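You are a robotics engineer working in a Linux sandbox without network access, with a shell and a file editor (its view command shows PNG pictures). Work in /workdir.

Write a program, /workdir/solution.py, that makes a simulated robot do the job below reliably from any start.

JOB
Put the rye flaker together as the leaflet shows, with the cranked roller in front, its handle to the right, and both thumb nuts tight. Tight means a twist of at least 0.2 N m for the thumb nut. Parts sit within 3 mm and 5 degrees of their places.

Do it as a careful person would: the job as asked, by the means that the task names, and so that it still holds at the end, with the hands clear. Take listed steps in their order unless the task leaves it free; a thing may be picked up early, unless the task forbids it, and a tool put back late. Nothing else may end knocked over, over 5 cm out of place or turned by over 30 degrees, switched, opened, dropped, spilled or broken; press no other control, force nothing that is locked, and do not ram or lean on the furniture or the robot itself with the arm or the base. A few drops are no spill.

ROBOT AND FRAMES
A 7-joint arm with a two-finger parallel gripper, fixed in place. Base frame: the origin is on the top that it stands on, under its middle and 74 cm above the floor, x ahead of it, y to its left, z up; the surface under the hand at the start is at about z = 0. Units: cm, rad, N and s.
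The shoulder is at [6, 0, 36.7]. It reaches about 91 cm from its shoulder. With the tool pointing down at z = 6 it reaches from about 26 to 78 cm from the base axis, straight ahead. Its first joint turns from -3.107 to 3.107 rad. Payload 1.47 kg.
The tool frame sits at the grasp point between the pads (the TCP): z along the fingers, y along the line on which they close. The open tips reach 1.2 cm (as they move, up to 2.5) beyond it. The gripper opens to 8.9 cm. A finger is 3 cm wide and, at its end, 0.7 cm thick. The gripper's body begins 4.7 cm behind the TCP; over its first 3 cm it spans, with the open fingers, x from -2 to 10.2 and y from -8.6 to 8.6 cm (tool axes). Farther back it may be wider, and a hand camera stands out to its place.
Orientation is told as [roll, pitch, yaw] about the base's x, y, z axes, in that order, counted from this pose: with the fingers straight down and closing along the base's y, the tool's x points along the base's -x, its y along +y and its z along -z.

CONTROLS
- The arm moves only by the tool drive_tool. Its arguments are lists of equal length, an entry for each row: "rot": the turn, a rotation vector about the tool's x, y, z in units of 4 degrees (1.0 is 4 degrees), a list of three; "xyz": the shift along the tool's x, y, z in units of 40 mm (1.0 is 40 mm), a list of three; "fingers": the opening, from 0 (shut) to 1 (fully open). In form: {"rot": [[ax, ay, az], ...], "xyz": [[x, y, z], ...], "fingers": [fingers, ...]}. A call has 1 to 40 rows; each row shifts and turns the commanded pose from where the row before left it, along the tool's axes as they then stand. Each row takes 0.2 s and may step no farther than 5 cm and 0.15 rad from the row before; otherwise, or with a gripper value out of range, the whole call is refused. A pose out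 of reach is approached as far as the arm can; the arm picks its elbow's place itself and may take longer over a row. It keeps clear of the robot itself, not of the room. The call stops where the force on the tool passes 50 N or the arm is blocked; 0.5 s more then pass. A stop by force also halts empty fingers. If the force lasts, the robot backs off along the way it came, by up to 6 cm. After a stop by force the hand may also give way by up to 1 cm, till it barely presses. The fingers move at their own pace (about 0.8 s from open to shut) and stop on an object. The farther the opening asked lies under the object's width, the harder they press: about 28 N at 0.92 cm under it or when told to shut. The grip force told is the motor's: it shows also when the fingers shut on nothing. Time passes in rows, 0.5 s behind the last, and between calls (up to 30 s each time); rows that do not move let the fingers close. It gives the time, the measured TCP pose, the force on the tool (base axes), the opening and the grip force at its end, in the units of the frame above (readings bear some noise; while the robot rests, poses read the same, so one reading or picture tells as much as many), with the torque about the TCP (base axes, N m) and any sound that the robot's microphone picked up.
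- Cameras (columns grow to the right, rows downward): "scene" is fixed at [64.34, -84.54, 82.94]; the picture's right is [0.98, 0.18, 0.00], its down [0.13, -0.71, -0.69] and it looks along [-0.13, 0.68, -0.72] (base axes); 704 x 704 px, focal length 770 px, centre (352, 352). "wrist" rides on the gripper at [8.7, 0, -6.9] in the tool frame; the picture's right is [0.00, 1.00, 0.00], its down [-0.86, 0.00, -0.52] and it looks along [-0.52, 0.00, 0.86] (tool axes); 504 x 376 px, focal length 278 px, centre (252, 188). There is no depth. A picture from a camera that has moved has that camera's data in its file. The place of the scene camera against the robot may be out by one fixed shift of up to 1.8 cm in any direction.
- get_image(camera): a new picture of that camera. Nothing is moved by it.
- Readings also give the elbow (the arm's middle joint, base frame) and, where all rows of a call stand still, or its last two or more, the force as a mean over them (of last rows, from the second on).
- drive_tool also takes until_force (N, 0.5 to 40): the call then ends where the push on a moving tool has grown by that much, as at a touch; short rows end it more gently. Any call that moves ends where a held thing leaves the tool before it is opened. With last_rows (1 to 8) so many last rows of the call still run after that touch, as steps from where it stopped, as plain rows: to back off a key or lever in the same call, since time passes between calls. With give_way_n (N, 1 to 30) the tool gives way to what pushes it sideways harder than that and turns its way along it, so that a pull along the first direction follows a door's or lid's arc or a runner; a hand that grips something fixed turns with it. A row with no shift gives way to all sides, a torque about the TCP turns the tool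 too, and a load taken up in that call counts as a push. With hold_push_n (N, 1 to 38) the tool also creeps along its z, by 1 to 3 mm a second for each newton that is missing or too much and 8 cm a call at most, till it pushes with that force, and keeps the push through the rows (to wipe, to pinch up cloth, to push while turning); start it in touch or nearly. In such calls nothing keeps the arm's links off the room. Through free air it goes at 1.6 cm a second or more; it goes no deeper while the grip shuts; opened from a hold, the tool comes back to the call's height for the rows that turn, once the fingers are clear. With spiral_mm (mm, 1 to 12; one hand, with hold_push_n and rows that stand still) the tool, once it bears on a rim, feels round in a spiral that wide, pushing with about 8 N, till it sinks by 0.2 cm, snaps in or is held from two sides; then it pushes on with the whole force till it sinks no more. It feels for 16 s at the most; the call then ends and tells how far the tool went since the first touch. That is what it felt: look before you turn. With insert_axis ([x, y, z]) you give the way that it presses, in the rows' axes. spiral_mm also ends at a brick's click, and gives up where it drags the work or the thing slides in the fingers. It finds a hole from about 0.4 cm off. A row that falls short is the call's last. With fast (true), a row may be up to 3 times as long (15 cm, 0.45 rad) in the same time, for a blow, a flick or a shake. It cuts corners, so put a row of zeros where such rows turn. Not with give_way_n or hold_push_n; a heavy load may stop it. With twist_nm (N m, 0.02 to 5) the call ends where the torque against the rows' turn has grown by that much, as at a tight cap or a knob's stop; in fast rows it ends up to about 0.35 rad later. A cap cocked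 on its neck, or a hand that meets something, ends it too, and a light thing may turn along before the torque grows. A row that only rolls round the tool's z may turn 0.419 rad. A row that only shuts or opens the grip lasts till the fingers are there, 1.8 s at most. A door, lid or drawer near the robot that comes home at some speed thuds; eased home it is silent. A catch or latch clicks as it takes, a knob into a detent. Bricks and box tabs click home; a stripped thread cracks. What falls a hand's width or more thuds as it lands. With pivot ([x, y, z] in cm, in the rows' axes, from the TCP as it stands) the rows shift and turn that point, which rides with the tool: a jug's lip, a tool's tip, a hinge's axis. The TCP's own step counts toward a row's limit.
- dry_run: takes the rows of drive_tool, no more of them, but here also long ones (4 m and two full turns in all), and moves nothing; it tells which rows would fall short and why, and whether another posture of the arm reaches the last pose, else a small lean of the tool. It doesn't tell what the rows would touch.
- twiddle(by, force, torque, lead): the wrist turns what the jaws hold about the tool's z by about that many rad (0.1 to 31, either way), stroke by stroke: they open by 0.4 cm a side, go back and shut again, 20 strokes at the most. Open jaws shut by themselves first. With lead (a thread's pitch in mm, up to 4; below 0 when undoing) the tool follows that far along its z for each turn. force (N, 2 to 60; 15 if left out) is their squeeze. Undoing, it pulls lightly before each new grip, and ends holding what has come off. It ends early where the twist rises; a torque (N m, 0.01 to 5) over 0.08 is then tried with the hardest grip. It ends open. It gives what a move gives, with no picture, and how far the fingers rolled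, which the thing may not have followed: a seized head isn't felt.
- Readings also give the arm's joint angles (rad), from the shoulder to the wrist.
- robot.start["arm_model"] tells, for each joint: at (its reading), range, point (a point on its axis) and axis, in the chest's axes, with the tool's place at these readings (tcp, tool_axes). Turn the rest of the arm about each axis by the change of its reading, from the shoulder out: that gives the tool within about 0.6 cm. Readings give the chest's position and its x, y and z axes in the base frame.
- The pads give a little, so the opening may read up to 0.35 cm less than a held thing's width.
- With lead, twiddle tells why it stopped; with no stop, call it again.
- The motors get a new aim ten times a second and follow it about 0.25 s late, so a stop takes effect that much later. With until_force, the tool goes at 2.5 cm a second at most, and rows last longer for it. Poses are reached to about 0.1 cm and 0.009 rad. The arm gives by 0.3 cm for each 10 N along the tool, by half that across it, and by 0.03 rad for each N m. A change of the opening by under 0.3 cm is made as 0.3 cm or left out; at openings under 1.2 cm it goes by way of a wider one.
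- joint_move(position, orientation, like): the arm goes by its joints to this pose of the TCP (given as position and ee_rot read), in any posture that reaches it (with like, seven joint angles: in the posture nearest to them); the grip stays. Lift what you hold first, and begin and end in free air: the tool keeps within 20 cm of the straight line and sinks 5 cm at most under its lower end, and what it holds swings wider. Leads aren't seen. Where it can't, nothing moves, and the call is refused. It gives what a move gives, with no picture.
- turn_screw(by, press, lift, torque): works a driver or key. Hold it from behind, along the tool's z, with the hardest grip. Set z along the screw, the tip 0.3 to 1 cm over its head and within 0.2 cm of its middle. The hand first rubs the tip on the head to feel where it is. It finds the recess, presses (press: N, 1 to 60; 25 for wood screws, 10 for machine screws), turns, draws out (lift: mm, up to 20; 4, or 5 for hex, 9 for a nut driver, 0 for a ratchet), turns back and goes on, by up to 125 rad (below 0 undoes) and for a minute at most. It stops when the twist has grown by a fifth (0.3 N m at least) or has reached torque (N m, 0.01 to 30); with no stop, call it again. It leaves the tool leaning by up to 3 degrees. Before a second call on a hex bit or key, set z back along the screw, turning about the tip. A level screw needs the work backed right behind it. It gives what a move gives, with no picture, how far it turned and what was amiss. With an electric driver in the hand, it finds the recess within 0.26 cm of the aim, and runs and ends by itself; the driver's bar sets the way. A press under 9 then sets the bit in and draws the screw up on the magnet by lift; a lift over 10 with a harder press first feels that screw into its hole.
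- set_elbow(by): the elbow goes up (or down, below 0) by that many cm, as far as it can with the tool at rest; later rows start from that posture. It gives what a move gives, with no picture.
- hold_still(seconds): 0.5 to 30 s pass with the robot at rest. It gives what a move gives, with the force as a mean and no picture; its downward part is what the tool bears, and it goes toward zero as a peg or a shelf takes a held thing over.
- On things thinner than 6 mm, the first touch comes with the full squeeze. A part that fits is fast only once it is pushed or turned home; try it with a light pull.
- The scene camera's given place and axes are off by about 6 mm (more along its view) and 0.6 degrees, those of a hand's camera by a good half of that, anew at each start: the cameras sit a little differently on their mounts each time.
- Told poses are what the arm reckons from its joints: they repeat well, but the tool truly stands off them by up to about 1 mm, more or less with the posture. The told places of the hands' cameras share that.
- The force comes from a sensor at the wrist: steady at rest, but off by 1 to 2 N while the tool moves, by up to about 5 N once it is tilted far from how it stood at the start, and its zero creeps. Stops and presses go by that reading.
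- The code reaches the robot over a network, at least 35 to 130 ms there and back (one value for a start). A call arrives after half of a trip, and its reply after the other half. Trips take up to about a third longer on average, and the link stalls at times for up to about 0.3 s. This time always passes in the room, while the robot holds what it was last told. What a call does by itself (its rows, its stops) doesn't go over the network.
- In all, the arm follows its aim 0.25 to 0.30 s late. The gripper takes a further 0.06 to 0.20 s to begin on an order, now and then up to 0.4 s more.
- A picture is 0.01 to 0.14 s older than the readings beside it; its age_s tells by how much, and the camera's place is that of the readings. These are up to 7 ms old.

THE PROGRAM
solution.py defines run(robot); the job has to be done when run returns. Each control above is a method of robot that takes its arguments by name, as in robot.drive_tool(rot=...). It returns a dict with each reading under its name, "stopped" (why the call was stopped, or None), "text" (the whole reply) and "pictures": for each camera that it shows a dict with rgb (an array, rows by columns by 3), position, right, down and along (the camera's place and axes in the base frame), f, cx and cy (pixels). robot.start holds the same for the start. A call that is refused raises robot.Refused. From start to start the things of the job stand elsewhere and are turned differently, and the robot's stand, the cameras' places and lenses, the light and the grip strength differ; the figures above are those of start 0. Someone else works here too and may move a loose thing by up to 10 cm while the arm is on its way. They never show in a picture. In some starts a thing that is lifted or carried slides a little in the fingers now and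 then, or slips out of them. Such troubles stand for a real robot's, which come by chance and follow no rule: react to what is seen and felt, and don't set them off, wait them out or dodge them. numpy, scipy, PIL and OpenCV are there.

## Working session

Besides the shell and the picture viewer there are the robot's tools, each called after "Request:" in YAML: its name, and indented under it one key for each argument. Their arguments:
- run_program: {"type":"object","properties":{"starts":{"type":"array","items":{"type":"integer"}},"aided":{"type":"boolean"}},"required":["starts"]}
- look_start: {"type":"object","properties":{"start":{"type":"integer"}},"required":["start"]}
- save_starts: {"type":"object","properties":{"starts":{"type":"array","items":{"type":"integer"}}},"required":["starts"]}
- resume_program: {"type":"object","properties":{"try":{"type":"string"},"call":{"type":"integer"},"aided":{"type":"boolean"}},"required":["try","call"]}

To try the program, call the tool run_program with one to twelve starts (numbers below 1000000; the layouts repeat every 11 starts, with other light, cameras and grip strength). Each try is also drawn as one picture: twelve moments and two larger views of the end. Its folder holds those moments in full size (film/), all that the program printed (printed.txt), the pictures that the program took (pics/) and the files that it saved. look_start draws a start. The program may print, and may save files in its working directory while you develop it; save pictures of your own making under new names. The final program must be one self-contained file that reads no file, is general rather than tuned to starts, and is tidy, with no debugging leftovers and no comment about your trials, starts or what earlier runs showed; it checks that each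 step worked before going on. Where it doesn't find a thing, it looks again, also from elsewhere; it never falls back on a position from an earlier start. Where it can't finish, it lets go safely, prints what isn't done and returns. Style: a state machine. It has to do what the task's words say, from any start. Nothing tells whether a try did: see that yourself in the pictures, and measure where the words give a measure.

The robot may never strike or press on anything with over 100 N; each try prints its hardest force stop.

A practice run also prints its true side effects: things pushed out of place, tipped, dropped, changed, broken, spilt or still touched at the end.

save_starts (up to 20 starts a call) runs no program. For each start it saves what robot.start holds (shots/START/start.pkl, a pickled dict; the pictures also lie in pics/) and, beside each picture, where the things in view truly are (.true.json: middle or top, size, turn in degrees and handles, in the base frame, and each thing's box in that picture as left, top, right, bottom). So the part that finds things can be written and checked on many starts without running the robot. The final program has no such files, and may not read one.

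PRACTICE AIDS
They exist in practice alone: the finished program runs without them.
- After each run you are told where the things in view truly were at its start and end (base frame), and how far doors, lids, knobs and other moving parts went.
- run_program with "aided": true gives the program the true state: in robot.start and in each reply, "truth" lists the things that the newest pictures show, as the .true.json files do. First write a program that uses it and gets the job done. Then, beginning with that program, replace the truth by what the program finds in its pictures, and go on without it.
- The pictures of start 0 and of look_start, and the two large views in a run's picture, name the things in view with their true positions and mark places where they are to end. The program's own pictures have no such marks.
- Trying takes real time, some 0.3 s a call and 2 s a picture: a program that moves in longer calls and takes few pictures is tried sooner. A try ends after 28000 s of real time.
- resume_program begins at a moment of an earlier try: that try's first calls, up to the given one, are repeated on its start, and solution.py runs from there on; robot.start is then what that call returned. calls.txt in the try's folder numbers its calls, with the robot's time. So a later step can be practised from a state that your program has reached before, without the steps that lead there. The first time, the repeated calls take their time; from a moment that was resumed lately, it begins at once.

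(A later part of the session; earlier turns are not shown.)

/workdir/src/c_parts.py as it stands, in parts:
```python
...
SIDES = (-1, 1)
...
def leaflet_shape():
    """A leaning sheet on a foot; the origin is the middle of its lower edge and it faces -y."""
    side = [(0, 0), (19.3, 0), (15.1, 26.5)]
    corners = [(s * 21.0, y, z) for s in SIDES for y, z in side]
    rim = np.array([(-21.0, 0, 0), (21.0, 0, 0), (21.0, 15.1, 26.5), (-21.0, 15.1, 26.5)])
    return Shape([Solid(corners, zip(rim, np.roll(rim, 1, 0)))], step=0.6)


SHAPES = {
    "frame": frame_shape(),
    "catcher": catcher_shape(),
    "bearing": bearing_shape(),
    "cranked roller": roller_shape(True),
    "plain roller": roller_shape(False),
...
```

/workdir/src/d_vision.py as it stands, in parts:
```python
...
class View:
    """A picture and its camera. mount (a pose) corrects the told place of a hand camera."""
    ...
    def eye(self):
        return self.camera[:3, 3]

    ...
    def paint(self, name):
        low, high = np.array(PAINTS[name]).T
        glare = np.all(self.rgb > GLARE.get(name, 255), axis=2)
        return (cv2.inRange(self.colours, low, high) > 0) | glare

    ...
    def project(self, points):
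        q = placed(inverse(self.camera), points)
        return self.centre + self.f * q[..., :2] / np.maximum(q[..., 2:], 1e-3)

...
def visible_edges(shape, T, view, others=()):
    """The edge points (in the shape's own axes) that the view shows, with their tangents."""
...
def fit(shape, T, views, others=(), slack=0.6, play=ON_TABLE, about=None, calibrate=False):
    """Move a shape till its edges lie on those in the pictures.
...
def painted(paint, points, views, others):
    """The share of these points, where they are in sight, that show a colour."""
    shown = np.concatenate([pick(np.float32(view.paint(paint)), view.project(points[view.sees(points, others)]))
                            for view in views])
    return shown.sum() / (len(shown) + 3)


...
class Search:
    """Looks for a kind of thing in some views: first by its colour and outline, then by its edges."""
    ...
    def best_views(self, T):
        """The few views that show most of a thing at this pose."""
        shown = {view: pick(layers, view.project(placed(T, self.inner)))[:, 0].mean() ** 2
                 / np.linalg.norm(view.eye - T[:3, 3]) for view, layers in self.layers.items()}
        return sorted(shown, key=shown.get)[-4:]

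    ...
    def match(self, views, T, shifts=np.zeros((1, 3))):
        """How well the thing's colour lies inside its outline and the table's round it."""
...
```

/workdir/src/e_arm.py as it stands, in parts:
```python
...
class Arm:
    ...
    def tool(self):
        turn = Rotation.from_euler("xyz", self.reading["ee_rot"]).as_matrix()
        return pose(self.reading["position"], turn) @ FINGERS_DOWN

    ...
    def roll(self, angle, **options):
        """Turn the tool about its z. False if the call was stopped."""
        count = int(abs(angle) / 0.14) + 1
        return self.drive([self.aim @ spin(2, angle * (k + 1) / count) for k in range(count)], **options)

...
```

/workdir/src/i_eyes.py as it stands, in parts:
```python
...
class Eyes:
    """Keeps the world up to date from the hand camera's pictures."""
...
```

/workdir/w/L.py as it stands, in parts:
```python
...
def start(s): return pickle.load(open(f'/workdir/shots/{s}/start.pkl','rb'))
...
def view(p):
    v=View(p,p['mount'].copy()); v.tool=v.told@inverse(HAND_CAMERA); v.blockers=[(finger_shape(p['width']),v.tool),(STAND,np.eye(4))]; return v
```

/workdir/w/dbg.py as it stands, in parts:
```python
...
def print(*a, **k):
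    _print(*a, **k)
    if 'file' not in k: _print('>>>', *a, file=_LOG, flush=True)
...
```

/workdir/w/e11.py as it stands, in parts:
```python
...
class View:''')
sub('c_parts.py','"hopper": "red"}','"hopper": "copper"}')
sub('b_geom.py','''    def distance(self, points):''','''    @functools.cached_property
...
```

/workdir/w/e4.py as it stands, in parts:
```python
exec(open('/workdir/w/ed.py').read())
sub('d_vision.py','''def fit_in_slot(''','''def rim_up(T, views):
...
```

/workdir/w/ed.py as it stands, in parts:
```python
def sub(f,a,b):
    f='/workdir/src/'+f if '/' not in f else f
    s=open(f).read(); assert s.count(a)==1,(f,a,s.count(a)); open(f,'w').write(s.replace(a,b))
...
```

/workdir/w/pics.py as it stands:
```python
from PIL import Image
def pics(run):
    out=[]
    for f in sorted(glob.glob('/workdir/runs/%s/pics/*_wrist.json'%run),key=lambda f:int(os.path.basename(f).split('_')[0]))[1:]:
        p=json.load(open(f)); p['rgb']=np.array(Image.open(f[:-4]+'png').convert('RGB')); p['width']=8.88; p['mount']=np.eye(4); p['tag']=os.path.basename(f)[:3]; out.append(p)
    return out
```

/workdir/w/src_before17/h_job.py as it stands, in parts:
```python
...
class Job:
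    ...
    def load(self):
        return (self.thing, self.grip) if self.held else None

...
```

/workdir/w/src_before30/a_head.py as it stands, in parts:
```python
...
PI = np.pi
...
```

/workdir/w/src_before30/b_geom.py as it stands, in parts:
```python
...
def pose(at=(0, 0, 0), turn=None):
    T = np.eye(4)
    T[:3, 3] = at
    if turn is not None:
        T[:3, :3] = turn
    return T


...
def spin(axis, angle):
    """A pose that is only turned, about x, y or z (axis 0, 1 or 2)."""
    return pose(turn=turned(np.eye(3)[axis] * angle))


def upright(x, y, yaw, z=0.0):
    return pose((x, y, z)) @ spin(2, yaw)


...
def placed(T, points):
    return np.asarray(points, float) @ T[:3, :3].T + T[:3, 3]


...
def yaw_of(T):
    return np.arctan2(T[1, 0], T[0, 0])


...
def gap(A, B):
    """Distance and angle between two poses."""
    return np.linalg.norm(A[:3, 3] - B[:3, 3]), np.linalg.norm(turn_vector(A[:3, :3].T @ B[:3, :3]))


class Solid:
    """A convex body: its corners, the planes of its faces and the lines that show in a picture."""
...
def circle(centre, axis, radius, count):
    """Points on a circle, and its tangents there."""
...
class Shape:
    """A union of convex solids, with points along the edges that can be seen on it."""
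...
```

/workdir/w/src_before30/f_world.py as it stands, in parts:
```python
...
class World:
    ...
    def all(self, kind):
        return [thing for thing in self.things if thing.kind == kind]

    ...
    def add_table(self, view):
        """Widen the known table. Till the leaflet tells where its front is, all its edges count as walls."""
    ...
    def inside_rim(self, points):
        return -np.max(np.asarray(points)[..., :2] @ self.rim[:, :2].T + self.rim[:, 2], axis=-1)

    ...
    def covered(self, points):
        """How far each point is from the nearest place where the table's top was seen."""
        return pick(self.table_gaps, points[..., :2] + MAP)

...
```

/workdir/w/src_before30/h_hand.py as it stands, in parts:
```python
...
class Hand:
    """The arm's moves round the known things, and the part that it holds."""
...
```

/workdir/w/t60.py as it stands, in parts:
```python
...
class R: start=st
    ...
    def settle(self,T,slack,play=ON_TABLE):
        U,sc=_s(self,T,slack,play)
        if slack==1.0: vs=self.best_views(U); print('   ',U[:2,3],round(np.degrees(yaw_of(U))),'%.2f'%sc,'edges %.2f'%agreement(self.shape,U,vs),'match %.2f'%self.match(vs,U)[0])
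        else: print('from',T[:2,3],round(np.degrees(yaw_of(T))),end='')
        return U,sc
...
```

View /workdir/w/a.png

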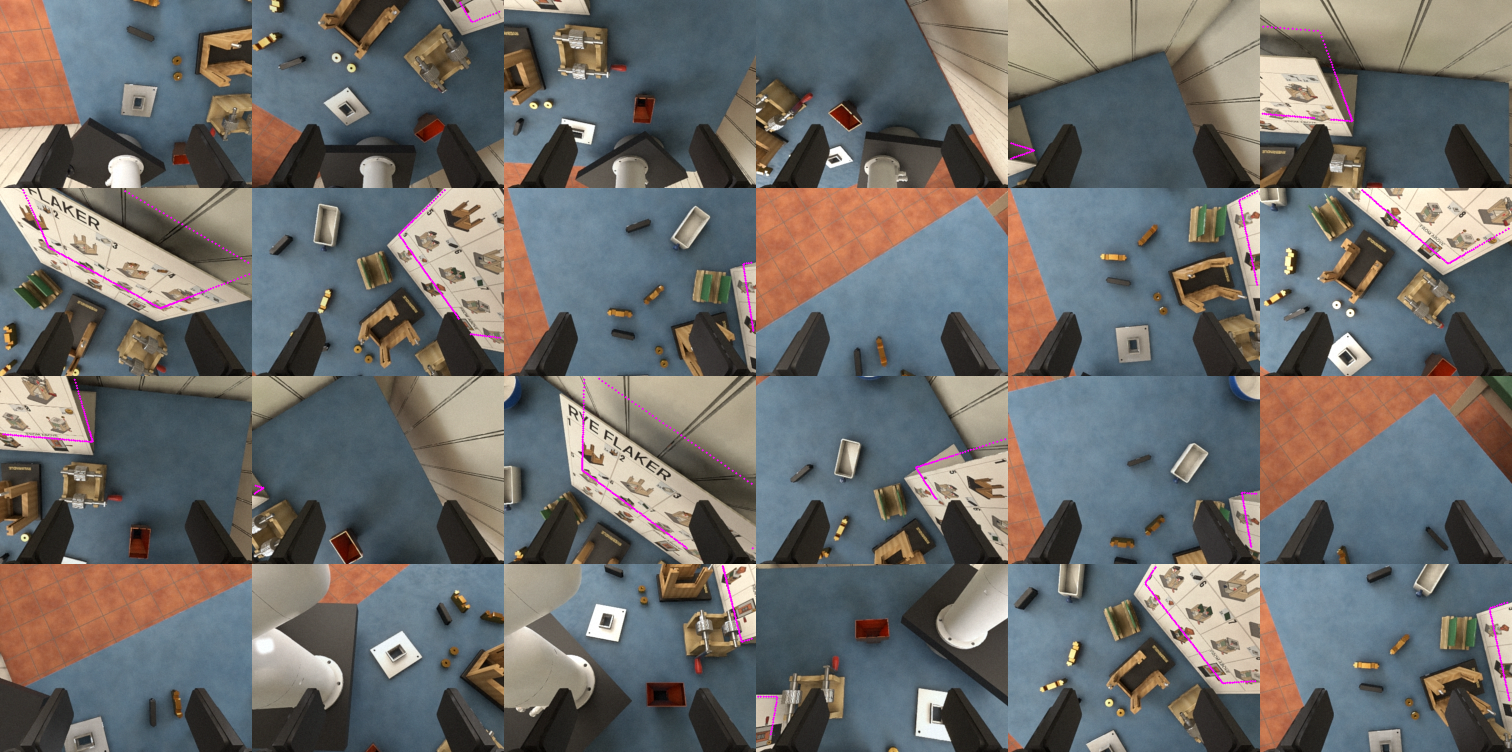

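```bash
cd /workdir && python3 - <<'E'
import json,glob,collections
S=collections.defaultdict(list)
for f in sorted(glob.glob('shots/*/pics/000_scene.true.json')):
    d=json.load(open(f)); s=int(f.split('/')[1])
    things=d if isinstance(d,list) else d.get('things',d)
    for t in things:
        S[t['name']].append((s,s%11,tuple(t['size'])))
for k,v in S.items():
    c=collections.defaultdict(list)
    for s,l,z in v: c[z].append(l)
    print(k,{z:sorted(set(l)) for z,l in c.items()})
E
```

```text
flaker frame {(12.0, 18.5, 13.8): [0, 1, 2, 3, 4, 5, 6, 7, 8, 9, 10]}
enamel catcher {(5.6, 13.0, 3.4): [0, 1, 2, 3, 4, 5, 6, 7, 8, 9, 10]}
bronze bearing {(1.6, 7.9, 3.0): [0, 1, 2, 3, 4, 5, 6, 7, 8, 9, 10]}
black keeper {(1.6, 7.9, 2.5): [0, 1, 2, 3, 4, 5, 6, 7, 8, 9, 10]}
green panel {(7.9, 0.4, 5.6): [0, 1, 2, 3, 4, 5, 6, 7, 8, 9, 10]}
cranked roller {(17.2, 4.0, 8.7): [0, 1, 2, 3, 4, 5, 6, 7, 8, 9, 10]}
plain roller {(11.2, 4.0, 4.0): [0, 1, 2, 3, 4, 5, 6, 7, 8, 9, 10]}
top plate {(10.8, 12.4, 2.2): [0, 1, 2, 3, 4, 5, 6, 7, 8, 9, 10]}
copper hopper {(5.6, 9.2, 7.2): [0, 1, 2, 3, 4, 5, 6, 7, 8, 9, 10]}
thumb nut {(2.6, 2.6, 1.6): [0, 1, 2, 3, 4, 5, 6, 7, 8, 9, 10]}
cereal bowl {(15.0, 14.8, 6.8): [0]}
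roller rest {(11.2, 12.4, 8.0): [1, 2, 3, 4, 5, 6, 7, 8, 10]}
panel holder {(10.0, 9.0, 2.1): [0, 1, 2, 3, 4, 5, 6, 8, 9]}
leaflet {(42.0, 19.3, 26.5): [0, 1, 2, 3, 4, 5, 6, 7, 8, 9, 10]}
```

```bash
cd /workdir && python3 - <<'E'
import json,glob
for f in sorted(glob.glob('shots/*/pics/000_scene.true.json')):
    s=int(f.split('/')[1])
    if s%11!=4: continue
    d=json.load(open(f)); things=d if isinstance(d,list) else d.get('things',d)
    print(s,[(t['name'][:7],t['centre'],t['yaw']) for t in things if t['name'] in('leaflet','flaker frame')])
E
grep -h "leaflet \[" runs/*_start4/log.txt runs/*_start15/log.txt runs/*_start37/log.txt | cut -c1-70 | uniq | head; cat runs/032_start48/pics/027_wrist.json; echo; python3 -c "
import pickle
st=pickle.load(open('shots/48/start.pkl','rb')); print(st['position'], {k:v for k,v in st['pictures']['wrist'].items() if k!='rgb'})"
```

```text
1005 [('flaker ', [55.2, 2.5, 6.9], 49.0)]
1016 [('flaker ', [55.2, 2.5, 6.9], 49.0)]
1027 [('flaker ', [55.2, 2.5, 6.9], 49.0), ('leaflet', [71.1, -14.3, 13.3], -133.0)]
1038 [('flaker ', [55.2, 2.5, 6.9], 49.0)]
15 [('flaker ', [55.2, 2.5, 6.9], 49.0), ('leaflet', [71.1, -14.3, 13.3], -133.0)]
4 [('flaker ', [55.2, 2.5, 6.9], 49.0)]
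48 [('flaker ', [55.2, 2.5, 6.9], 49.0)]
    leaflet [64.32 -7.54] -132 | frame [53.56  4.07] 48 | rest [ 44.1 
    leaflet [64.32 -7.54] -132 | frame [53.58  4.02] 48 | rest [ 44.1 
    leaflet [64.32 -7.54] -132 | frame [53.61  4.07] 48 | rest [ 44.05
    leaflet [64.32 -7.51] -132 | frame [53.57  4.08] 48 | rest [ 44.13
    leaflet [64.32 -7.51] -132 | frame [53.57  4.1 ] 49 | rest [ 44.13
    leaflet [64.32 -7.51] -132 | frame [53.58  4.12] 49 | rest [ 44.  
    leaflet [64.32 -7.51] -132 | frame [53.6   4.06] 49 | rest [ 44.  
    leaflet [64.32 -7.51] -132 | frame [53.59  4.12] 49 | rest [ 44.  
    leaflet [63.93 -7.45] -133 | frame [53.51  4.1 ] 48 | rest [ 43.97
{"position": [49.28, -36.35, 45.24], "right": [-0.6472, -0.7623, 0.0009], "down": [-0.7581, 0.6435, -0.1054], "along": [0.0798, -0.069, -0.9944], "f": 277.9, "cx": 252.0, "cy": 188.0, "age_s": 0.024}
[26.13, 32.85, 34.68] {'position': array([17.47, 32.96, 41.57]), 'right': array([0.0042, 1.    , 0.0016]), 'down': array([ 0.8563, -0.0045,  0.5163]), 'along': array([ 5.163e-01, -8.000e-04, -8.564e-01]), 'f': 277.9, 'cx': 252.0, 'cy': 188.0, 'age_s': 0.021}grep: runs/*_start15/log.txt: No such file or directory
```

```bash
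cd /workdir && cat > w/t61.py <<'E'
exec(open('/workdir/w/L.py').read()); exec(open('/workdir/w/pics.py').read())
P=pics('032_start48'); st=start(48)
A=upright(71.1,-14.3,np.radians(-133))@pose((0,-9.65,0)); B=upright(74.7,-17.6,np.radians(-135))@pose((0,-9.65,0))
L=SHAPES['leaflet']
for i,p in enumerate(P):
    v=view(p); n=len(visible_edges(L,A,v)[0])
    if n>40:
        a,b=fit(L,A,[v],(),0.8),fit(L,B,[v],(),0.8)
        print(i,p['tag'],n,'%.2f %.2f'%(a[1],b[1]),v.tool[:3,3], end=' | ' if i%2 else '\n')
s=Search('leaflet',[view(p) for p in P[:10]]); print(); print(s.settle(A,1.0), s.match(s.best_views(A),A))
E
python3 w/t61.py; grep -c get_image runs/032_start48/calls.txt
```

```text
2 015 46 1.00 0.00 [ 36.16 -25.25  35.38]
5 027 94 0.76 0.18 [ 47.2 -34.6  34.5] | 6 031 200 0.50 0.27 [ 64.56 -16.65  36.25]
7 034 91 0.92 0.47 [66.23  8.66 36.22] | 8 038 67 0.99 0.21 [57.59 32.43 36.29]
10 051 86 0.95 0.21 [43.63 20.59 36.29]
11 054 106 0.98 0.15 [48.68 -4.3  36.28] | 12 058 91 0.99 0.31 [ 38.81 -27.59  36.2 ]
14 065 171 0.78 0.23 [ 72.99 -10.14  34.5 ]
15 069 76 0.98 0.18 [79.42 15.05 36.19] | 20 094 67 0.32 0.34 [ 12.85 -13.53  31.41]
22 108 110 0.86 0.24 [58.58  5.39 36.26]
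23 111 89 0.96 0.25 [52.31 25.53 36.28] | 25 122 171 0.53 0.36 [ 56.57 -15.4   36.25] | 26 125 114 0.73 0.22 [ 46.4  -34.07  36.25]
27 128 49 0.96 0.16 [ 30.03 -47.04  36.2 ] | 32 148 76 0.70 0.15 [52.95  4.43 20.09]
33 152 76 1.00 0.29 [ 44.62 -17.79  24.62] | 34 155 50 1.00 0.18 [ 45.99 -14.49  24.64]
35 159 63 1.00 0.16 [71.76  9.05 21.71] | 36 162 96 0.99 0.16 [71.17 12.51 21.71]
42 192 65 1.00 0.00 [65.6  -6.65 18.05]
47 228 76 0.01 1.00 [65.23 -6.17 17.62] | 49 246 56 0.07 0.62 [62.18 -3.5  13.7 ] | 68 340 50 0.01 0.02 [ 46.7  -18.52  18.26]
69 343 46 0.00 0.01 [ 46.77 -18.5   15.21] | 71 354 61 0.53 0.51 [52.14  5.43 20.74] | 72 356 50 0.26 0.56 [52.07  5.33 14.49]
73 362 60 0.14 0.52 [52.13  5.31 18.84] | 82 403 59 0.33 0.82 [39.24 22.25 26.39]
88 427 69 0.11 0.40 [50.67  0.77 18.58]
89 429 60 0.14 0.34 [50.81  0.68 15.91] | 90 436 73 0.15 0.52 [50.68  0.63 19.25]
101 492 41 0.00 0.52 [69.   12.66 14.03] | 104 505 63 0.00 1.00 [57.32  0.75 21.89]
105 507 65 0.00 1.00 [57.46  0.67 19.26] | 106 516 64 0.03 1.00 [57.45  0.79 19.45]
107 519 56 0.00 0.98 [71.35  7.76 14.06] | 108 522 45 0.01 1.00 [71.37  7.76 10.94]
110 532 51 0.18 0.99 [49.95  7.4  21.98]
112 547 41 0.21 1.00 [49.85  7.22 19.5 ]
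128 617 101 0.39 0.77 [54.41 -2.73 18.15]
129 619 103 0.40 0.65 [54.49 -2.77 17.77] | 130 681 54 0.00 1.00 [54.45 -2.63 22.41]
136 705 65 0.12 0.76 [41.38 12.72 26.3 ]
139 716 73 0.40 0.50 [40.24  9.6   8.6 ] | 140 719 59 0.19 0.27 [41.78  8.44  6.15]
141 723 47 0.35 0.17 [43.86  6.93  3.16] | 144 741 73 0.21 0.57 [47.12 26.04 26.35]
150 765 82 0.24 0.35 [52.8  10.83 18.25]
151 767 81 0.27 0.35 [52.81 10.84 17.75] | 152 828 41 0.02 1.00 [52.79 10.83 22.4 ]
159 859 48 0.00 0.14 [54.63  2.16 30.69] | 160 862 108 0.25 0.95 [54.24  6.27 30.68]

(array([[-0.68,  0.74,  0.  , 64.06],
       [-0.74, -0.68, -0.  , -7.52],
       [-0.  , -0.  ,  1.  ,  0.  ],
       [ 0.  ,  0.  ,  0.  ,  1.  ]]), np.float64(0.5592721021322941)) [0.72]
161
```

```bash
cd /workdir && cat > w/t62.py <<'E'
exec(open('/workdir/w/L.py').read()); exec(open('/workdir/w/pics.py').read())
P=pics('032_start48'); L=SHAPES['leaflet']
A=upright(64.06,-7.52,np.radians(-132.7))
ims=[]
for i in (5,6,14,25):
    v=view(P[i]); im=cv2.resize(np.ascontiguousarray(v.rgb[:,:,::-1]),None,fx=1.5,fy=1.5)
    Q,_=visible_edges(L,A,v)
    for a in v.project(placed(A,Q))*1.5: cv2.circle(im,(int(a[0]),int(a[1])),1,(255,0,255),-1)
    ims.append(im)
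cv2.imwrite('w/a.png',np.vstack([np.hstack(ims[i:i+2]) for i in (0,2)]))
E
python3 w/t62.py
```

```text
(no output)
```

View /workdir/w/a.png

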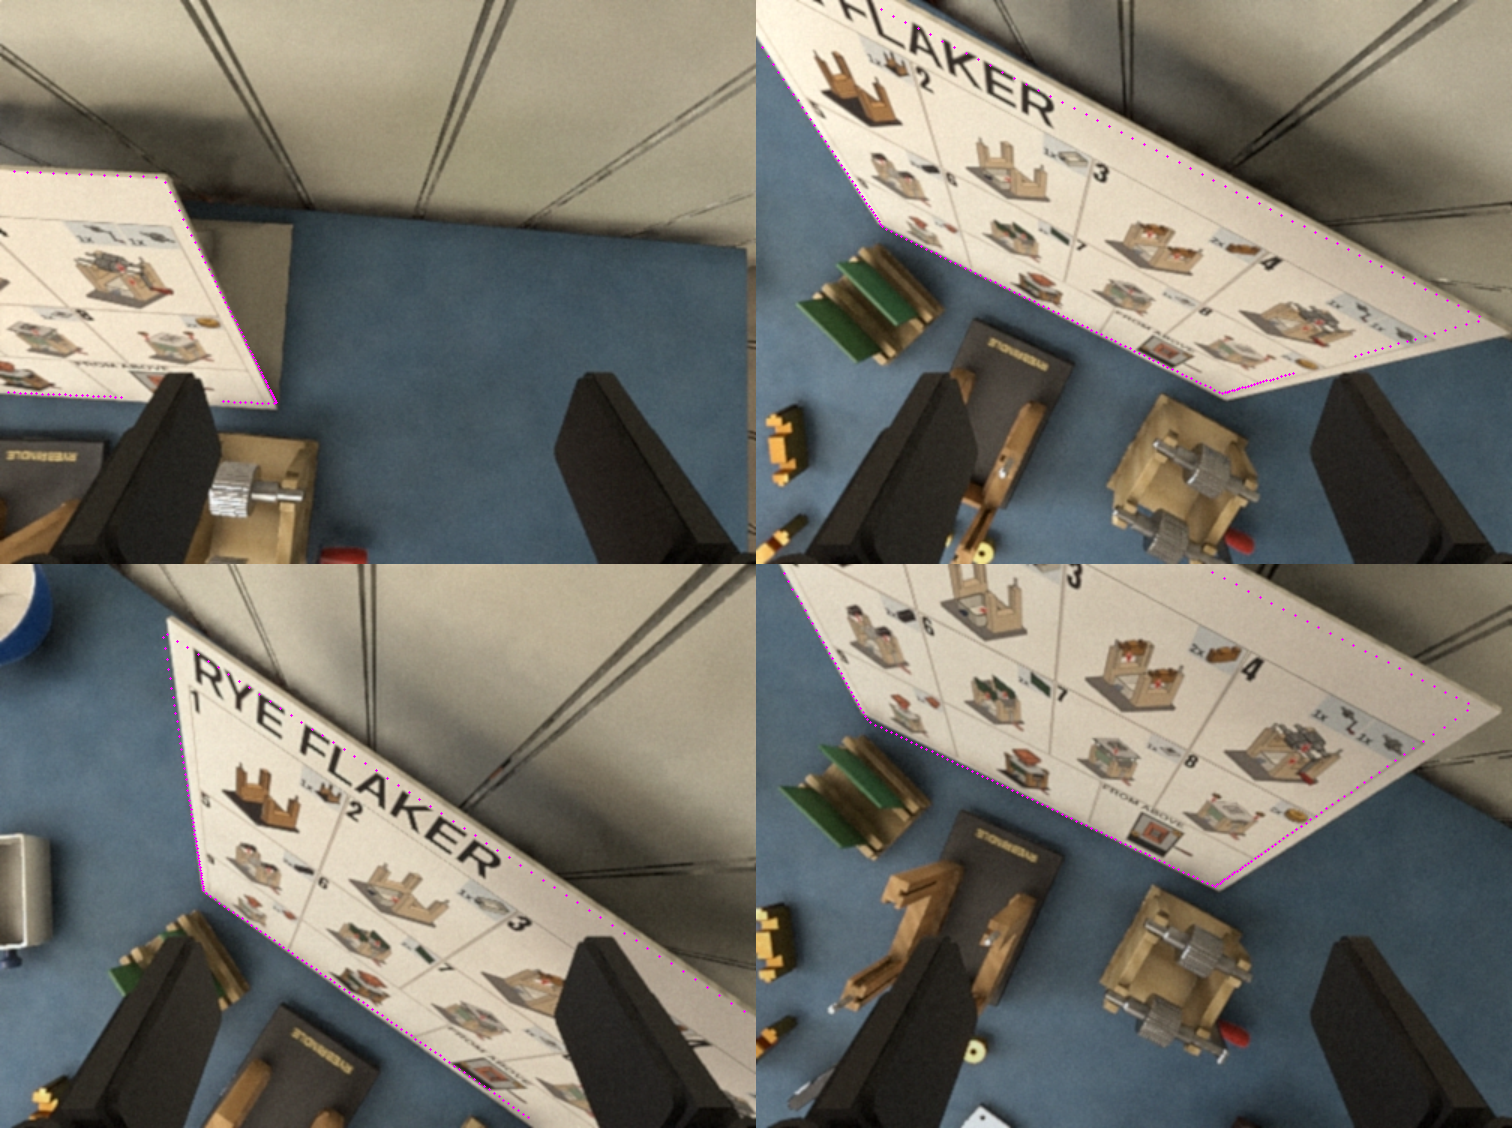

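```bash
cd /workdir && cp -r src w/src_before32 && cat > w/e1.py <<'E'
exec(open('/workdir/w/ed.py').read())
sub('c_parts.py','''    """A leaning sheet on a foot; the origin is the middle of its lower edge and it faces -y."""
    side = [(0, 0), (19.3, 0), (15.1, 26.5)]
    corners = [(s * 21.0, y, z) for s in SIDES for y, z in side]
    rim = np.array([(-21.0, 0, 0), (21.0, 0, 0), (21.0, 15.1, 26.5), (-21.0, 15.1, 26.5)])
    return Shape([Solid(corners, zip(rim, np.roll(rim, 1, 0)))], step=0.6)''',
'''    """A leaning sheet on a foot; the origin is the middle of its lower edge and it faces -y.

    Only its lower edges count: they show against the table, the upper ones against a pale wall.
    """
    side = [(0, 0), (19.3, 0), (15.1, 26.5)]
    corners = [(s * 21.0, y, z) for s in SIDES for y, z in side]
    rim = np.array([(-21.0, 5.7, 10.0), (-21.0, 0, 0), (21.0, 0, 0), (21.0, 5.7, 10.0)])
    return Shape([Solid(corners, zip(rim, rim[1:]))], step=0.5)''')
E
python3 w/e1.py; cat > w/t63.py <<'E'
exec(open('/workdir/w/L.py').read()); exec(open('/workdir/w/pics.py').read())
import multiprocessing as mp
L=SHAPES['leaflet']
def cands(world):
    tried=[]
    under = [(x, y, 0) for x in np.linspace(-18, 18, 9) for y in (3, 7, 11)]
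    beside = [(x, -2, 0) for x in np.linspace(-20, 20, 11)] + [(s * 23, y, 0) for s in SIDES for y in (0, 4, 8)]
    cells = world.cells()
    cells = cells[(np.abs(world.covered(cells) - 1) < 0.8) & (np.linalg.norm(cells, axis=1) > 25)]
    for yaw in np.arange(0, 2 * PI, 0.07):
        hidden, shown = (np.mean(world.covered(cells[:, None] + placed(spin(2, yaw), points)) > 1.5, axis=1) for points in (under, beside))
        merit = hidden * (1 - shown)
        tried += [(merit[k], yaw, *cells[k, :2]) for k in np.argsort(merit)[-3:]]
    out=[]
    for m, yaw, x, y in sorted(tried, reverse=True):
        T=upright(x,y,yaw)
        if len(out)<12 and all(gap(T,U)[0]>3 or gap(T,U)[1]>.15 for U in out): out.append(T)
    return out
def one(run):
    if run=='032_start48': P=pics(run)[:10]; st=start(48)
    else:
        sh=load(run+'/'); st=pickle.load(open('/workdir/runs/%s/start.pkl'%run,'rb'))
        P=list(itertools.takewhile(lambda p:p['state']=='survey',sh))
        for p in P: p['mount']=np.eye(4)
    if not P: return ''
    class R: start=st
    H=Hand(R); E=Eyes(H); W=H.world; W.add_table(View(st['pictures']['scene']))
    for p in P: v=view(p); E.views.append(v); W.add_table(v)
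    face=np.array([(x,0.57*z,z) for x in np.linspace(-19,19,12) for z in (2,6,10,14,18)])
    fits=[]
    for T in cands(W):
        for slack in (4.0,2.0,1.0): T,e=fit(L,T,E.views,(),slack)
        fits.append((T,e,painted('pale',placed(T,face),E.views,()),painted('table',placed(T,[(x,-1.5,0) for x in range(-20,21,2)]+[(s*22.5,y,0) for s in SIDES for y in range(0,12,2)]),E.views,[(L,T)])))
    b=max(fits,key=lambda f:f[1]*f[2]); far=[f for f in fits if gap(f[0],b[0])[0]>10]; near=[f for f in fits if gap(f[0],b[0])[0]<1]
    s=max(far,key=lambda f:f[1]*f[2]) if far else (0,0,0,0)
    return '%-14s %s %4d e %.2f c %.2f t %.2f conv %d | false e %.2f c %.2f t %.2f'%(run,b[0][:2,3],np.degrees(yaw_of(b[0])),*b[1:],len(near),*s[1:])
runs=['032_start48']+[os.path.basename(os.path.dirname(f)) for f in sorted(glob.glob('runs/02[2-7]*/shots.pkl')+glob.glob('runs/03*/shots.pkl'))]
with mp.Pool(2) as p:
    for r in p.imap(one,runs):
        if r: print(r,flush=True)
E
time python3 w/t63.py
```

```text
032_start48    [-14.13 -29.33]  134 e 0.48 c 0.93 t 0.58 conv 2 | false e 0.36 c 0.92 t 0.65
023_start1007  [-35.09 -17.57]   90 e 0.65 c 0.91 t 0.91 conv 1 | false e 0.63 c 0.87 t 0.88
023_start1027  [64.07 -7.58] -133 e 0.92 c 0.86 t 0.90 conv 3 | false e 0.61 c 0.92 t 0.74
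023_start13    [ -7.54 -35.39]  134 e 0.76 c 0.93 t 0.68 conv 2 | false e 0.56 c 0.89 t 0.78
023_start23    [ 42.35 -42.05]  179 e 0.73 c 0.89 t 0.94 conv 3 | false e 0.55 c 0.91 t 0.59
024_start30    [-29.83 -39.66]   90 e 0.73 c 0.96 t 0.80 conv 1 | false e 0.60 c 0.90 t 0.90
024_start31    [75.58 -4.4 ]  -46 e 0.59 c 0.89 t 0.85 conv 2 | false e 0.74 c 0.06 t 0.68
024_start32    [53.5  -4.07] -134 e 0.67 c 0.83 t 0.90 conv 3 | false e 0.32 c 0.96 t 0.80
024_start33    [64.34  0.6 ]  -44 e 0.50 c 0.90 t 0.72 conv 2 | false e 0.26 c 0.83 t 0.36
024_start34    [-25.13 -11.22]   89 e 0.66 c 0.91 t 0.59 conv 1 | false e 0.62 c 0.88 t 0.92
024_start35    [ -1.3  -40.75]  134 e 0.81 c 0.94 t 0.75 conv 1 | false e 0.82 c 0.88 t 0.81
027_start36    [ 16.85 -40.2 ]  179 e 0.76 c 0.94 t 0.86 conv 1 | false e 0.70 c 0.89 t 0.83
027_start37    [63.84 -7.9 ] -133 e 0.83 c 0.90 t 0.87 conv 3 | false e 0.81 c 0.59 t 0.75
027_start38    [ 33.57 -49.83] -177 e 0.60 c 0.91 t 0.88 conv 3 | false e 0.55 c 0.86 t 0.73
027_start39    [-35.08 -17.78]   90 e 0.70 c 0.96 t 0.85 conv 1 | false e 0.60 c 0.95 t 0.77
027_start40    [-20.15 -26.33]   89 e 0.61 c 0.95 t 0.76 conv 1 | false e 0.50 c 0.92 t 0.87
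027_start43    [53.75 -3.91] -135 e 0.85 c 0.86 t 0.93 conv 3 | false e 0.54 c 0.97 t 0.79
030_start41    [-30.45 -46.65]   89 e 0.57 c 0.96 t 0.74 conv 1 | false e 0.46 c 0.94 t 0.87
030_start42    [75.73 -4.61]  -46 e 0.90 c 0.88 t 0.87 conv 2 | false e 0.75 c 0.18 t 0.78
030_start44    [63.73  0.66]  -44 e 0.54 c 0.92 t 0.77 conv 2 | false e 0.30 c 0.76 t 0.40
030_start45    [ 42.27 -42.05] -179 e 0.65 c 0.88 t 0.88 conv 3 | false e 0.48 c 0.92 t 0.51
030_start46    [-14.33 -29.06]  134 e 0.53 c 0.95 t 0.68 conv 2 | false e 0.49 c 0.94 t 0.84
030_start47    [51.83 29.91]  -90 e 0.67 c 0.83 t 0.91 conv 3 | false e 0.50 c 0.73 t 0.57
031_start0     [64.3   0.72]  -44 e 0.85 c 0.89 t 0.73 conv 2 | false e 0.52 c 0.70 t 0.77
031_start1     [-25.23 -19.76]   89 e 0.83 c 0.70 t 0.67 conv 1 | false e 0.61 c 0.88 t 0.90
031_start10    [54.04 -4.32] -134 e 0.58 c 0.84 t 0.93 conv 4 | false e 0.51 c 0.93 t 0.73
031_start2     [  6.71 -49.29]  134 e 0.84 c 0.93 t 0.82 conv 1 | false e 0.82 c 0.93 t 0.75
031_start3     [51.39 30.32]  -90 e 0.81 c 0.85 t 0.91 conv 3 | false e 0.47 c 0.94 t 0.88
031_start4     [-12.9  -29.61]  135 e 0.73 c 0.91 t 0.59 conv 1 | false e 0.63 c 0.88 t 0.70
031_start5     [-34.79 -40.5 ]   89 e 0.81 c 0.89 t 0.75 conv 1 | false e 0.56 c 0.90 t 0.87
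031_start6     [ 38.66 -51.27] -179 e 0.82 c 0.89 t 0.93 conv 3 | false e 0.70 c 0.88 t 0.75
031_start7     [ 50.27 -49.58]  178 e 0.59 c 0.91 t 0.90 conv 3 | false e 0.58 c 0.75 t 0.66
031_start8     [ 37.49 -49.52]  177 e 0.57 c 0.90 t 0.89 conv 3 | false e 0.38 c 0.96 t 0.80
031_start9     [75.61 -4.51]  -45 e 0.50 c 0.91 t 0.87 conv 3 | false e 0.77 c 0.06 t 0.64
real	1m15.756s
user	2m24.201s
sys	0m2.514s
```

```bash
cd /workdir && cat > w/t63.py <<'E'
exec(open('/workdir/w/L.py').read()); exec(open('/workdir/w/pics.py').read())
import multiprocessing as mp
L=SHAPES['leaflet']
def cands(world):
    tried=[]
    under = [(x, y, 0) for x in np.linspace(-18, 18, 9) for y in (3, 7, 11)]
    beside = [(x, -2, 0) for x in np.linspace(-20, 20, 11)] + [(s * 23, y, 0) for s in SIDES for y in (0, 4, 8)]
    cells = world.cells()
    cells = cells[(np.abs(world.covered(cells) - 1) < 0.8) & (np.linalg.norm(cells, axis=1) > 25)]
    for yaw in np.arange(0, 2 * PI, 0.07):
        foot, around = (cells[:, None] + placed(spin(2, yaw), points) for points in (under, beside))
        merit = np.mean((world.covered(foot) > 1.5) & (world.inside_rim(foot) > 0), 1) * np.mean(world.covered(around) < 1.5, 1)
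        tried += [(merit[k], yaw, *cells[k, :2]) for k in np.argsort(merit)[-3:]]
    out=[]
    for m, yaw, x, y in sorted(tried, reverse=True):
        T=upright(x,y,yaw)
        if len(out)<8 and all(gap(T,U)[0]>3 or gap(T,U)[1]>.15 for _,U in out): out.append((m,T))
    return out
def sil(v):
    w=copy.copy(v); w.tones=cv2.GaussianBlur(np.float32(v.paint('table')),(0,0),1.0)[...,None]; return w
def one(run):
    if run=='032_start48': P=pics(run)[:10]; st=start(48)
    else:
        sh=load(run+'/'); st=pickle.load(open('/workdir/runs/%s/start.pkl'%run,'rb'))
        P=list(itertools.takewhile(lambda p:p['state']=='survey',sh))
        for p in P: p['mount']=np.eye(4)
    if not P: return ''
    class R: start=st
    H=Hand(R); E=Eyes(H); W=H.world; W.add_table(View(st['pictures']['scene']))
    for p in P: v=view(p); E.views.append(v); W.add_table(v)
    face=np.array([(x,0.57*z,z) for x in np.linspace(-19,19,12) for z in (2,6,10,14,18)])
    fits=[]; t0=time.time(); C=cands(W); t1=time.time(); S=[sil(v) for v in E.views]
    for m,T in C:
        for slack in (5.0,2.0): T,e=fit(L,T,S,(),slack)
        fits.append((T,e,painted('pale',placed(T,face),E.views,()),m,fit(L,T,E.views,(),0.6)[1]))
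    b=max(fits,key=lambda f:f[1]*f[2]); far=[f for f in fits if gap(f[0],b[0])[0]>2]; near=[f for f in fits if gap(f[0],b[0])[0]<1]
    s=max(far,key=lambda f:f[1]*f[2]) if far else (b[0],0,0,0,0)
    return '%-14s %s %4d e %.2f c %.2f m %.2f E %.2f conv %d | %4.1f off e %.2f c %.2f m %.2f E %.2f  %.1fs'%(run,b[0][:2,3],np.degrees(yaw_of(b[0])),*b[1:],len(near),gap(s[0],b[0])[0],*s[1:],t1-t0)
runs=['032_start48']+[os.path.basename(os.path.dirname(f)) for f in sorted(glob.glob('runs/02[2-7]*/shots.pkl')+glob.glob('runs/03*/shots.pkl'))]
with mp.Pool(2) as p:
    for r in p.imap(one,runs):
        if r: print(r,flush=True)
E
time python3 w/t63.py
```

```text
032_start48    [63.81 -7.15] -133 e 0.34 c 0.96 m 0.78 E 0.45 conv 1 |  5.4 off e 0.16 c 0.81 m 0.70 E 0.20  0.3s
023_start1007  [ 39.03 -51.47] -179 e 0.58 c 0.89 m 1.00 E 0.64 conv 5 | 11.7 off e 0.11 c 0.78 m 0.73 E 0.21  0.4s
023_start1027  [63.91 -7.41] -133 e 0.73 c 0.89 m 0.75 E 0.92 conv 5 |  9.8 off e 0.15 c 0.57 m 0.66 E 0.25  0.4s
023_start13    [ 61.97 -10.5 ] -135 e 0.48 c 0.93 m 1.00 E 0.56 conv 4 |  2.8 off e 0.22 c 0.79 m 0.77 E 0.27  0.4s
023_start23    [ 42.18 -41.85]  179 e 0.66 c 0.89 m 0.91 E 0.73 conv 5 |  3.5 off e 0.49 c 0.83 m 0.80 E 0.51  0.2s
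024_start30    [ 37.91 -49.17]  177 e 0.53 c 0.93 m 0.93 E 0.60 conv 4 |  4.6 off e 0.13 c 0.52 m 0.73 E 0.26  0.3s
024_start31    [75.39 -4.53]  -46 e 0.42 c 0.90 m 0.81 E 0.59 conv 5 | 12.0 off e 0.19 c 0.67 m 0.59 E 0.33  0.4s
024_start32    [53.34 -3.93] -134 e 0.54 c 0.87 m 1.00 E 0.67 conv 3 |  5.5 off e 0.17 c 0.66 m 0.73 E 0.23  0.3s
024_start33    [64.02  0.32]  -45 e 0.46 c 0.92 m 0.79 E 0.50 conv 4 |  4.2 off e 0.29 c 0.87 m 0.81 E 0.33  0.3s
024_start34    [ 41.7  -41.64]  179 e 0.52 c 0.89 m 1.00 E 0.62 conv 4 |  5.2 off e 0.11 c 0.74 m 0.69 E 0.22  0.3s
024_start35    [ 61.84 -11.18] -134 e 0.32 c 0.90 m 0.93 E 0.56 conv 4 |  3.3 off e 0.18 c 0.71 m 0.62 E 0.24  0.2s
027_start36    [51.14 30.3 ]  -90 e 0.49 c 0.90 m 0.93 E 0.57 conv 2 | 21.1 off e 0.12 c 0.65 m 0.61 E 0.17  0.4s
027_start37    [63.54 -7.79] -133 e 0.71 c 0.94 m 0.78 E 0.83 conv 4 |  9.8 off e 0.15 c 0.60 m 0.65 E 0.18  0.3s
027_start38    [ 33.75 -49.58] -177 e 0.41 c 0.93 m 1.00 E 0.60 conv 3 |  3.0 off e 0.22 c 0.62 m 0.62 E 0.19  0.3s
027_start39    [ 38.8  -51.15] -179 e 0.47 c 0.94 m 0.80 E 0.65 conv 3 | 21.0 off e 0.24 c 0.44 m 0.49 E 0.34  0.2s
027_start40    [ 50.15 -49.42]  178 e 0.41 c 0.93 m 1.00 E 0.50 conv 3 |  7.7 off e 0.29 c 0.89 m 0.70 E 0.43  0.2s
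027_start43    [53.51 -3.8 ] -135 e 0.64 c 0.90 m 1.00 E 0.84 conv 3 |  5.6 off e 0.19 c 0.59 m 0.73 E 0.23  0.3s
030_start41    [ 38.23 -48.99]  177 e 0.36 c 0.94 m 0.77 E 0.46 conv 5 |  5.0 off e 0.13 c 0.51 m 0.73 E 0.17  0.3s
030_start42    [75.5  -4.69]  -46 e 0.76 c 0.90 m 1.00 E 0.90 conv 6 |  4.1 off e 0.12 c 0.55 m 0.63 E 0.12  0.2s
030_start44    [63.34  0.23]  -45 e 0.49 c 0.94 m 0.82 E 0.51 conv 4 |  5.4 off e 0.26 c 0.81 m 0.74 E 0.26  0.3s
030_start45    [ 42.25 -41.79]  179 e 0.60 c 0.90 m 0.84 E 0.65 conv 5 |  6.4 off e 0.39 c 0.79 m 0.80 E 0.45  0.4s
030_start46    [ 61.32 -10.72] -134 e 0.33 c 0.89 m 0.75 E 0.51 conv 3 |  2.2 off e 0.21 c 0.76 m 0.68 E 0.23  0.3s
030_start47    [51.61 29.95]  -90 e 0.59 c 0.85 m 0.87 E 0.67 conv 4 |  4.2 off e 0.47 c 0.78 m 0.80 E 0.52  0.3s
031_start0     [63.92  0.67]  -45 e 0.58 c 0.91 m 0.84 E 0.84 conv 4 |  4.8 off e 0.43 c 0.84 m 0.78 E 0.55  0.3s
031_start1     [ 41.77 -41.13]  179 e 0.43 c 0.90 m 1.00 E 0.61 conv 5 | 10.4 off e 0.27 c 0.72 m 0.81 E 0.40  0.2s
031_start10    [54.24 -3.85] -134 e 0.46 c 0.88 m 1.00 E 0.58 conv 5 |  6.2 off e 0.17 c 0.60 m 0.73 E 0.21  0.4s
031_start2     [ 61.84 -10.99] -135 e 0.55 c 0.88 m 0.81 E 0.76 conv 4 |  3.8 off e 0.20 c 0.65 m 0.65 E 0.36  0.4s
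031_start3     [51.17 30.38]  -90 e 0.64 c 0.88 m 1.00 E 0.80 conv 3 | 14.9 off e 0.31 c 0.59 m 0.80 E 0.36  0.4s
031_start4     [64.56 -7.2 ] -133 e 0.32 c 0.90 m 0.73 E 0.44 conv 5 | 15.1 off e 0.13 c 0.63 m 0.66 E 0.23  0.4s
031_start5     [ 34.59 -49.98] -177 e 0.42 c 0.93 m 0.85 E 0.56 conv 3 |  3.7 off e 0.21 c 0.64 m 0.64 E 0.24  0.3s
031_start6     [ 38.86 -51.01] -179 e 0.71 c 0.92 m 0.85 E 0.82 conv 4 |  9.5 off e 0.16 c 0.57 m 0.73 E 0.29  0.2s
031_start7     [ 50.21 -49.34]  178 e 0.52 c 0.90 m 1.00 E 0.63 conv 4 | 20.8 off e 0.18 c 0.94 m 0.55 E 0.22  0.2s
031_start8     [ 37.16 -49.25]  177 e 0.43 c 0.93 m 0.93 E 0.57 conv 4 |  5.2 off e 0.15 c 0.72 m 0.67 E 0.17  0.3s
031_start9     [75.2  -4.77]  -46 e 0.43 c 0.91 m 1.00 E 0.56 conv 7 |  5.6 off e 0.08 c 0.62 m 0.65 E 0.20  0.3s
real	0m51.226s
user	1m35.750s
sys	0m2.161s
```

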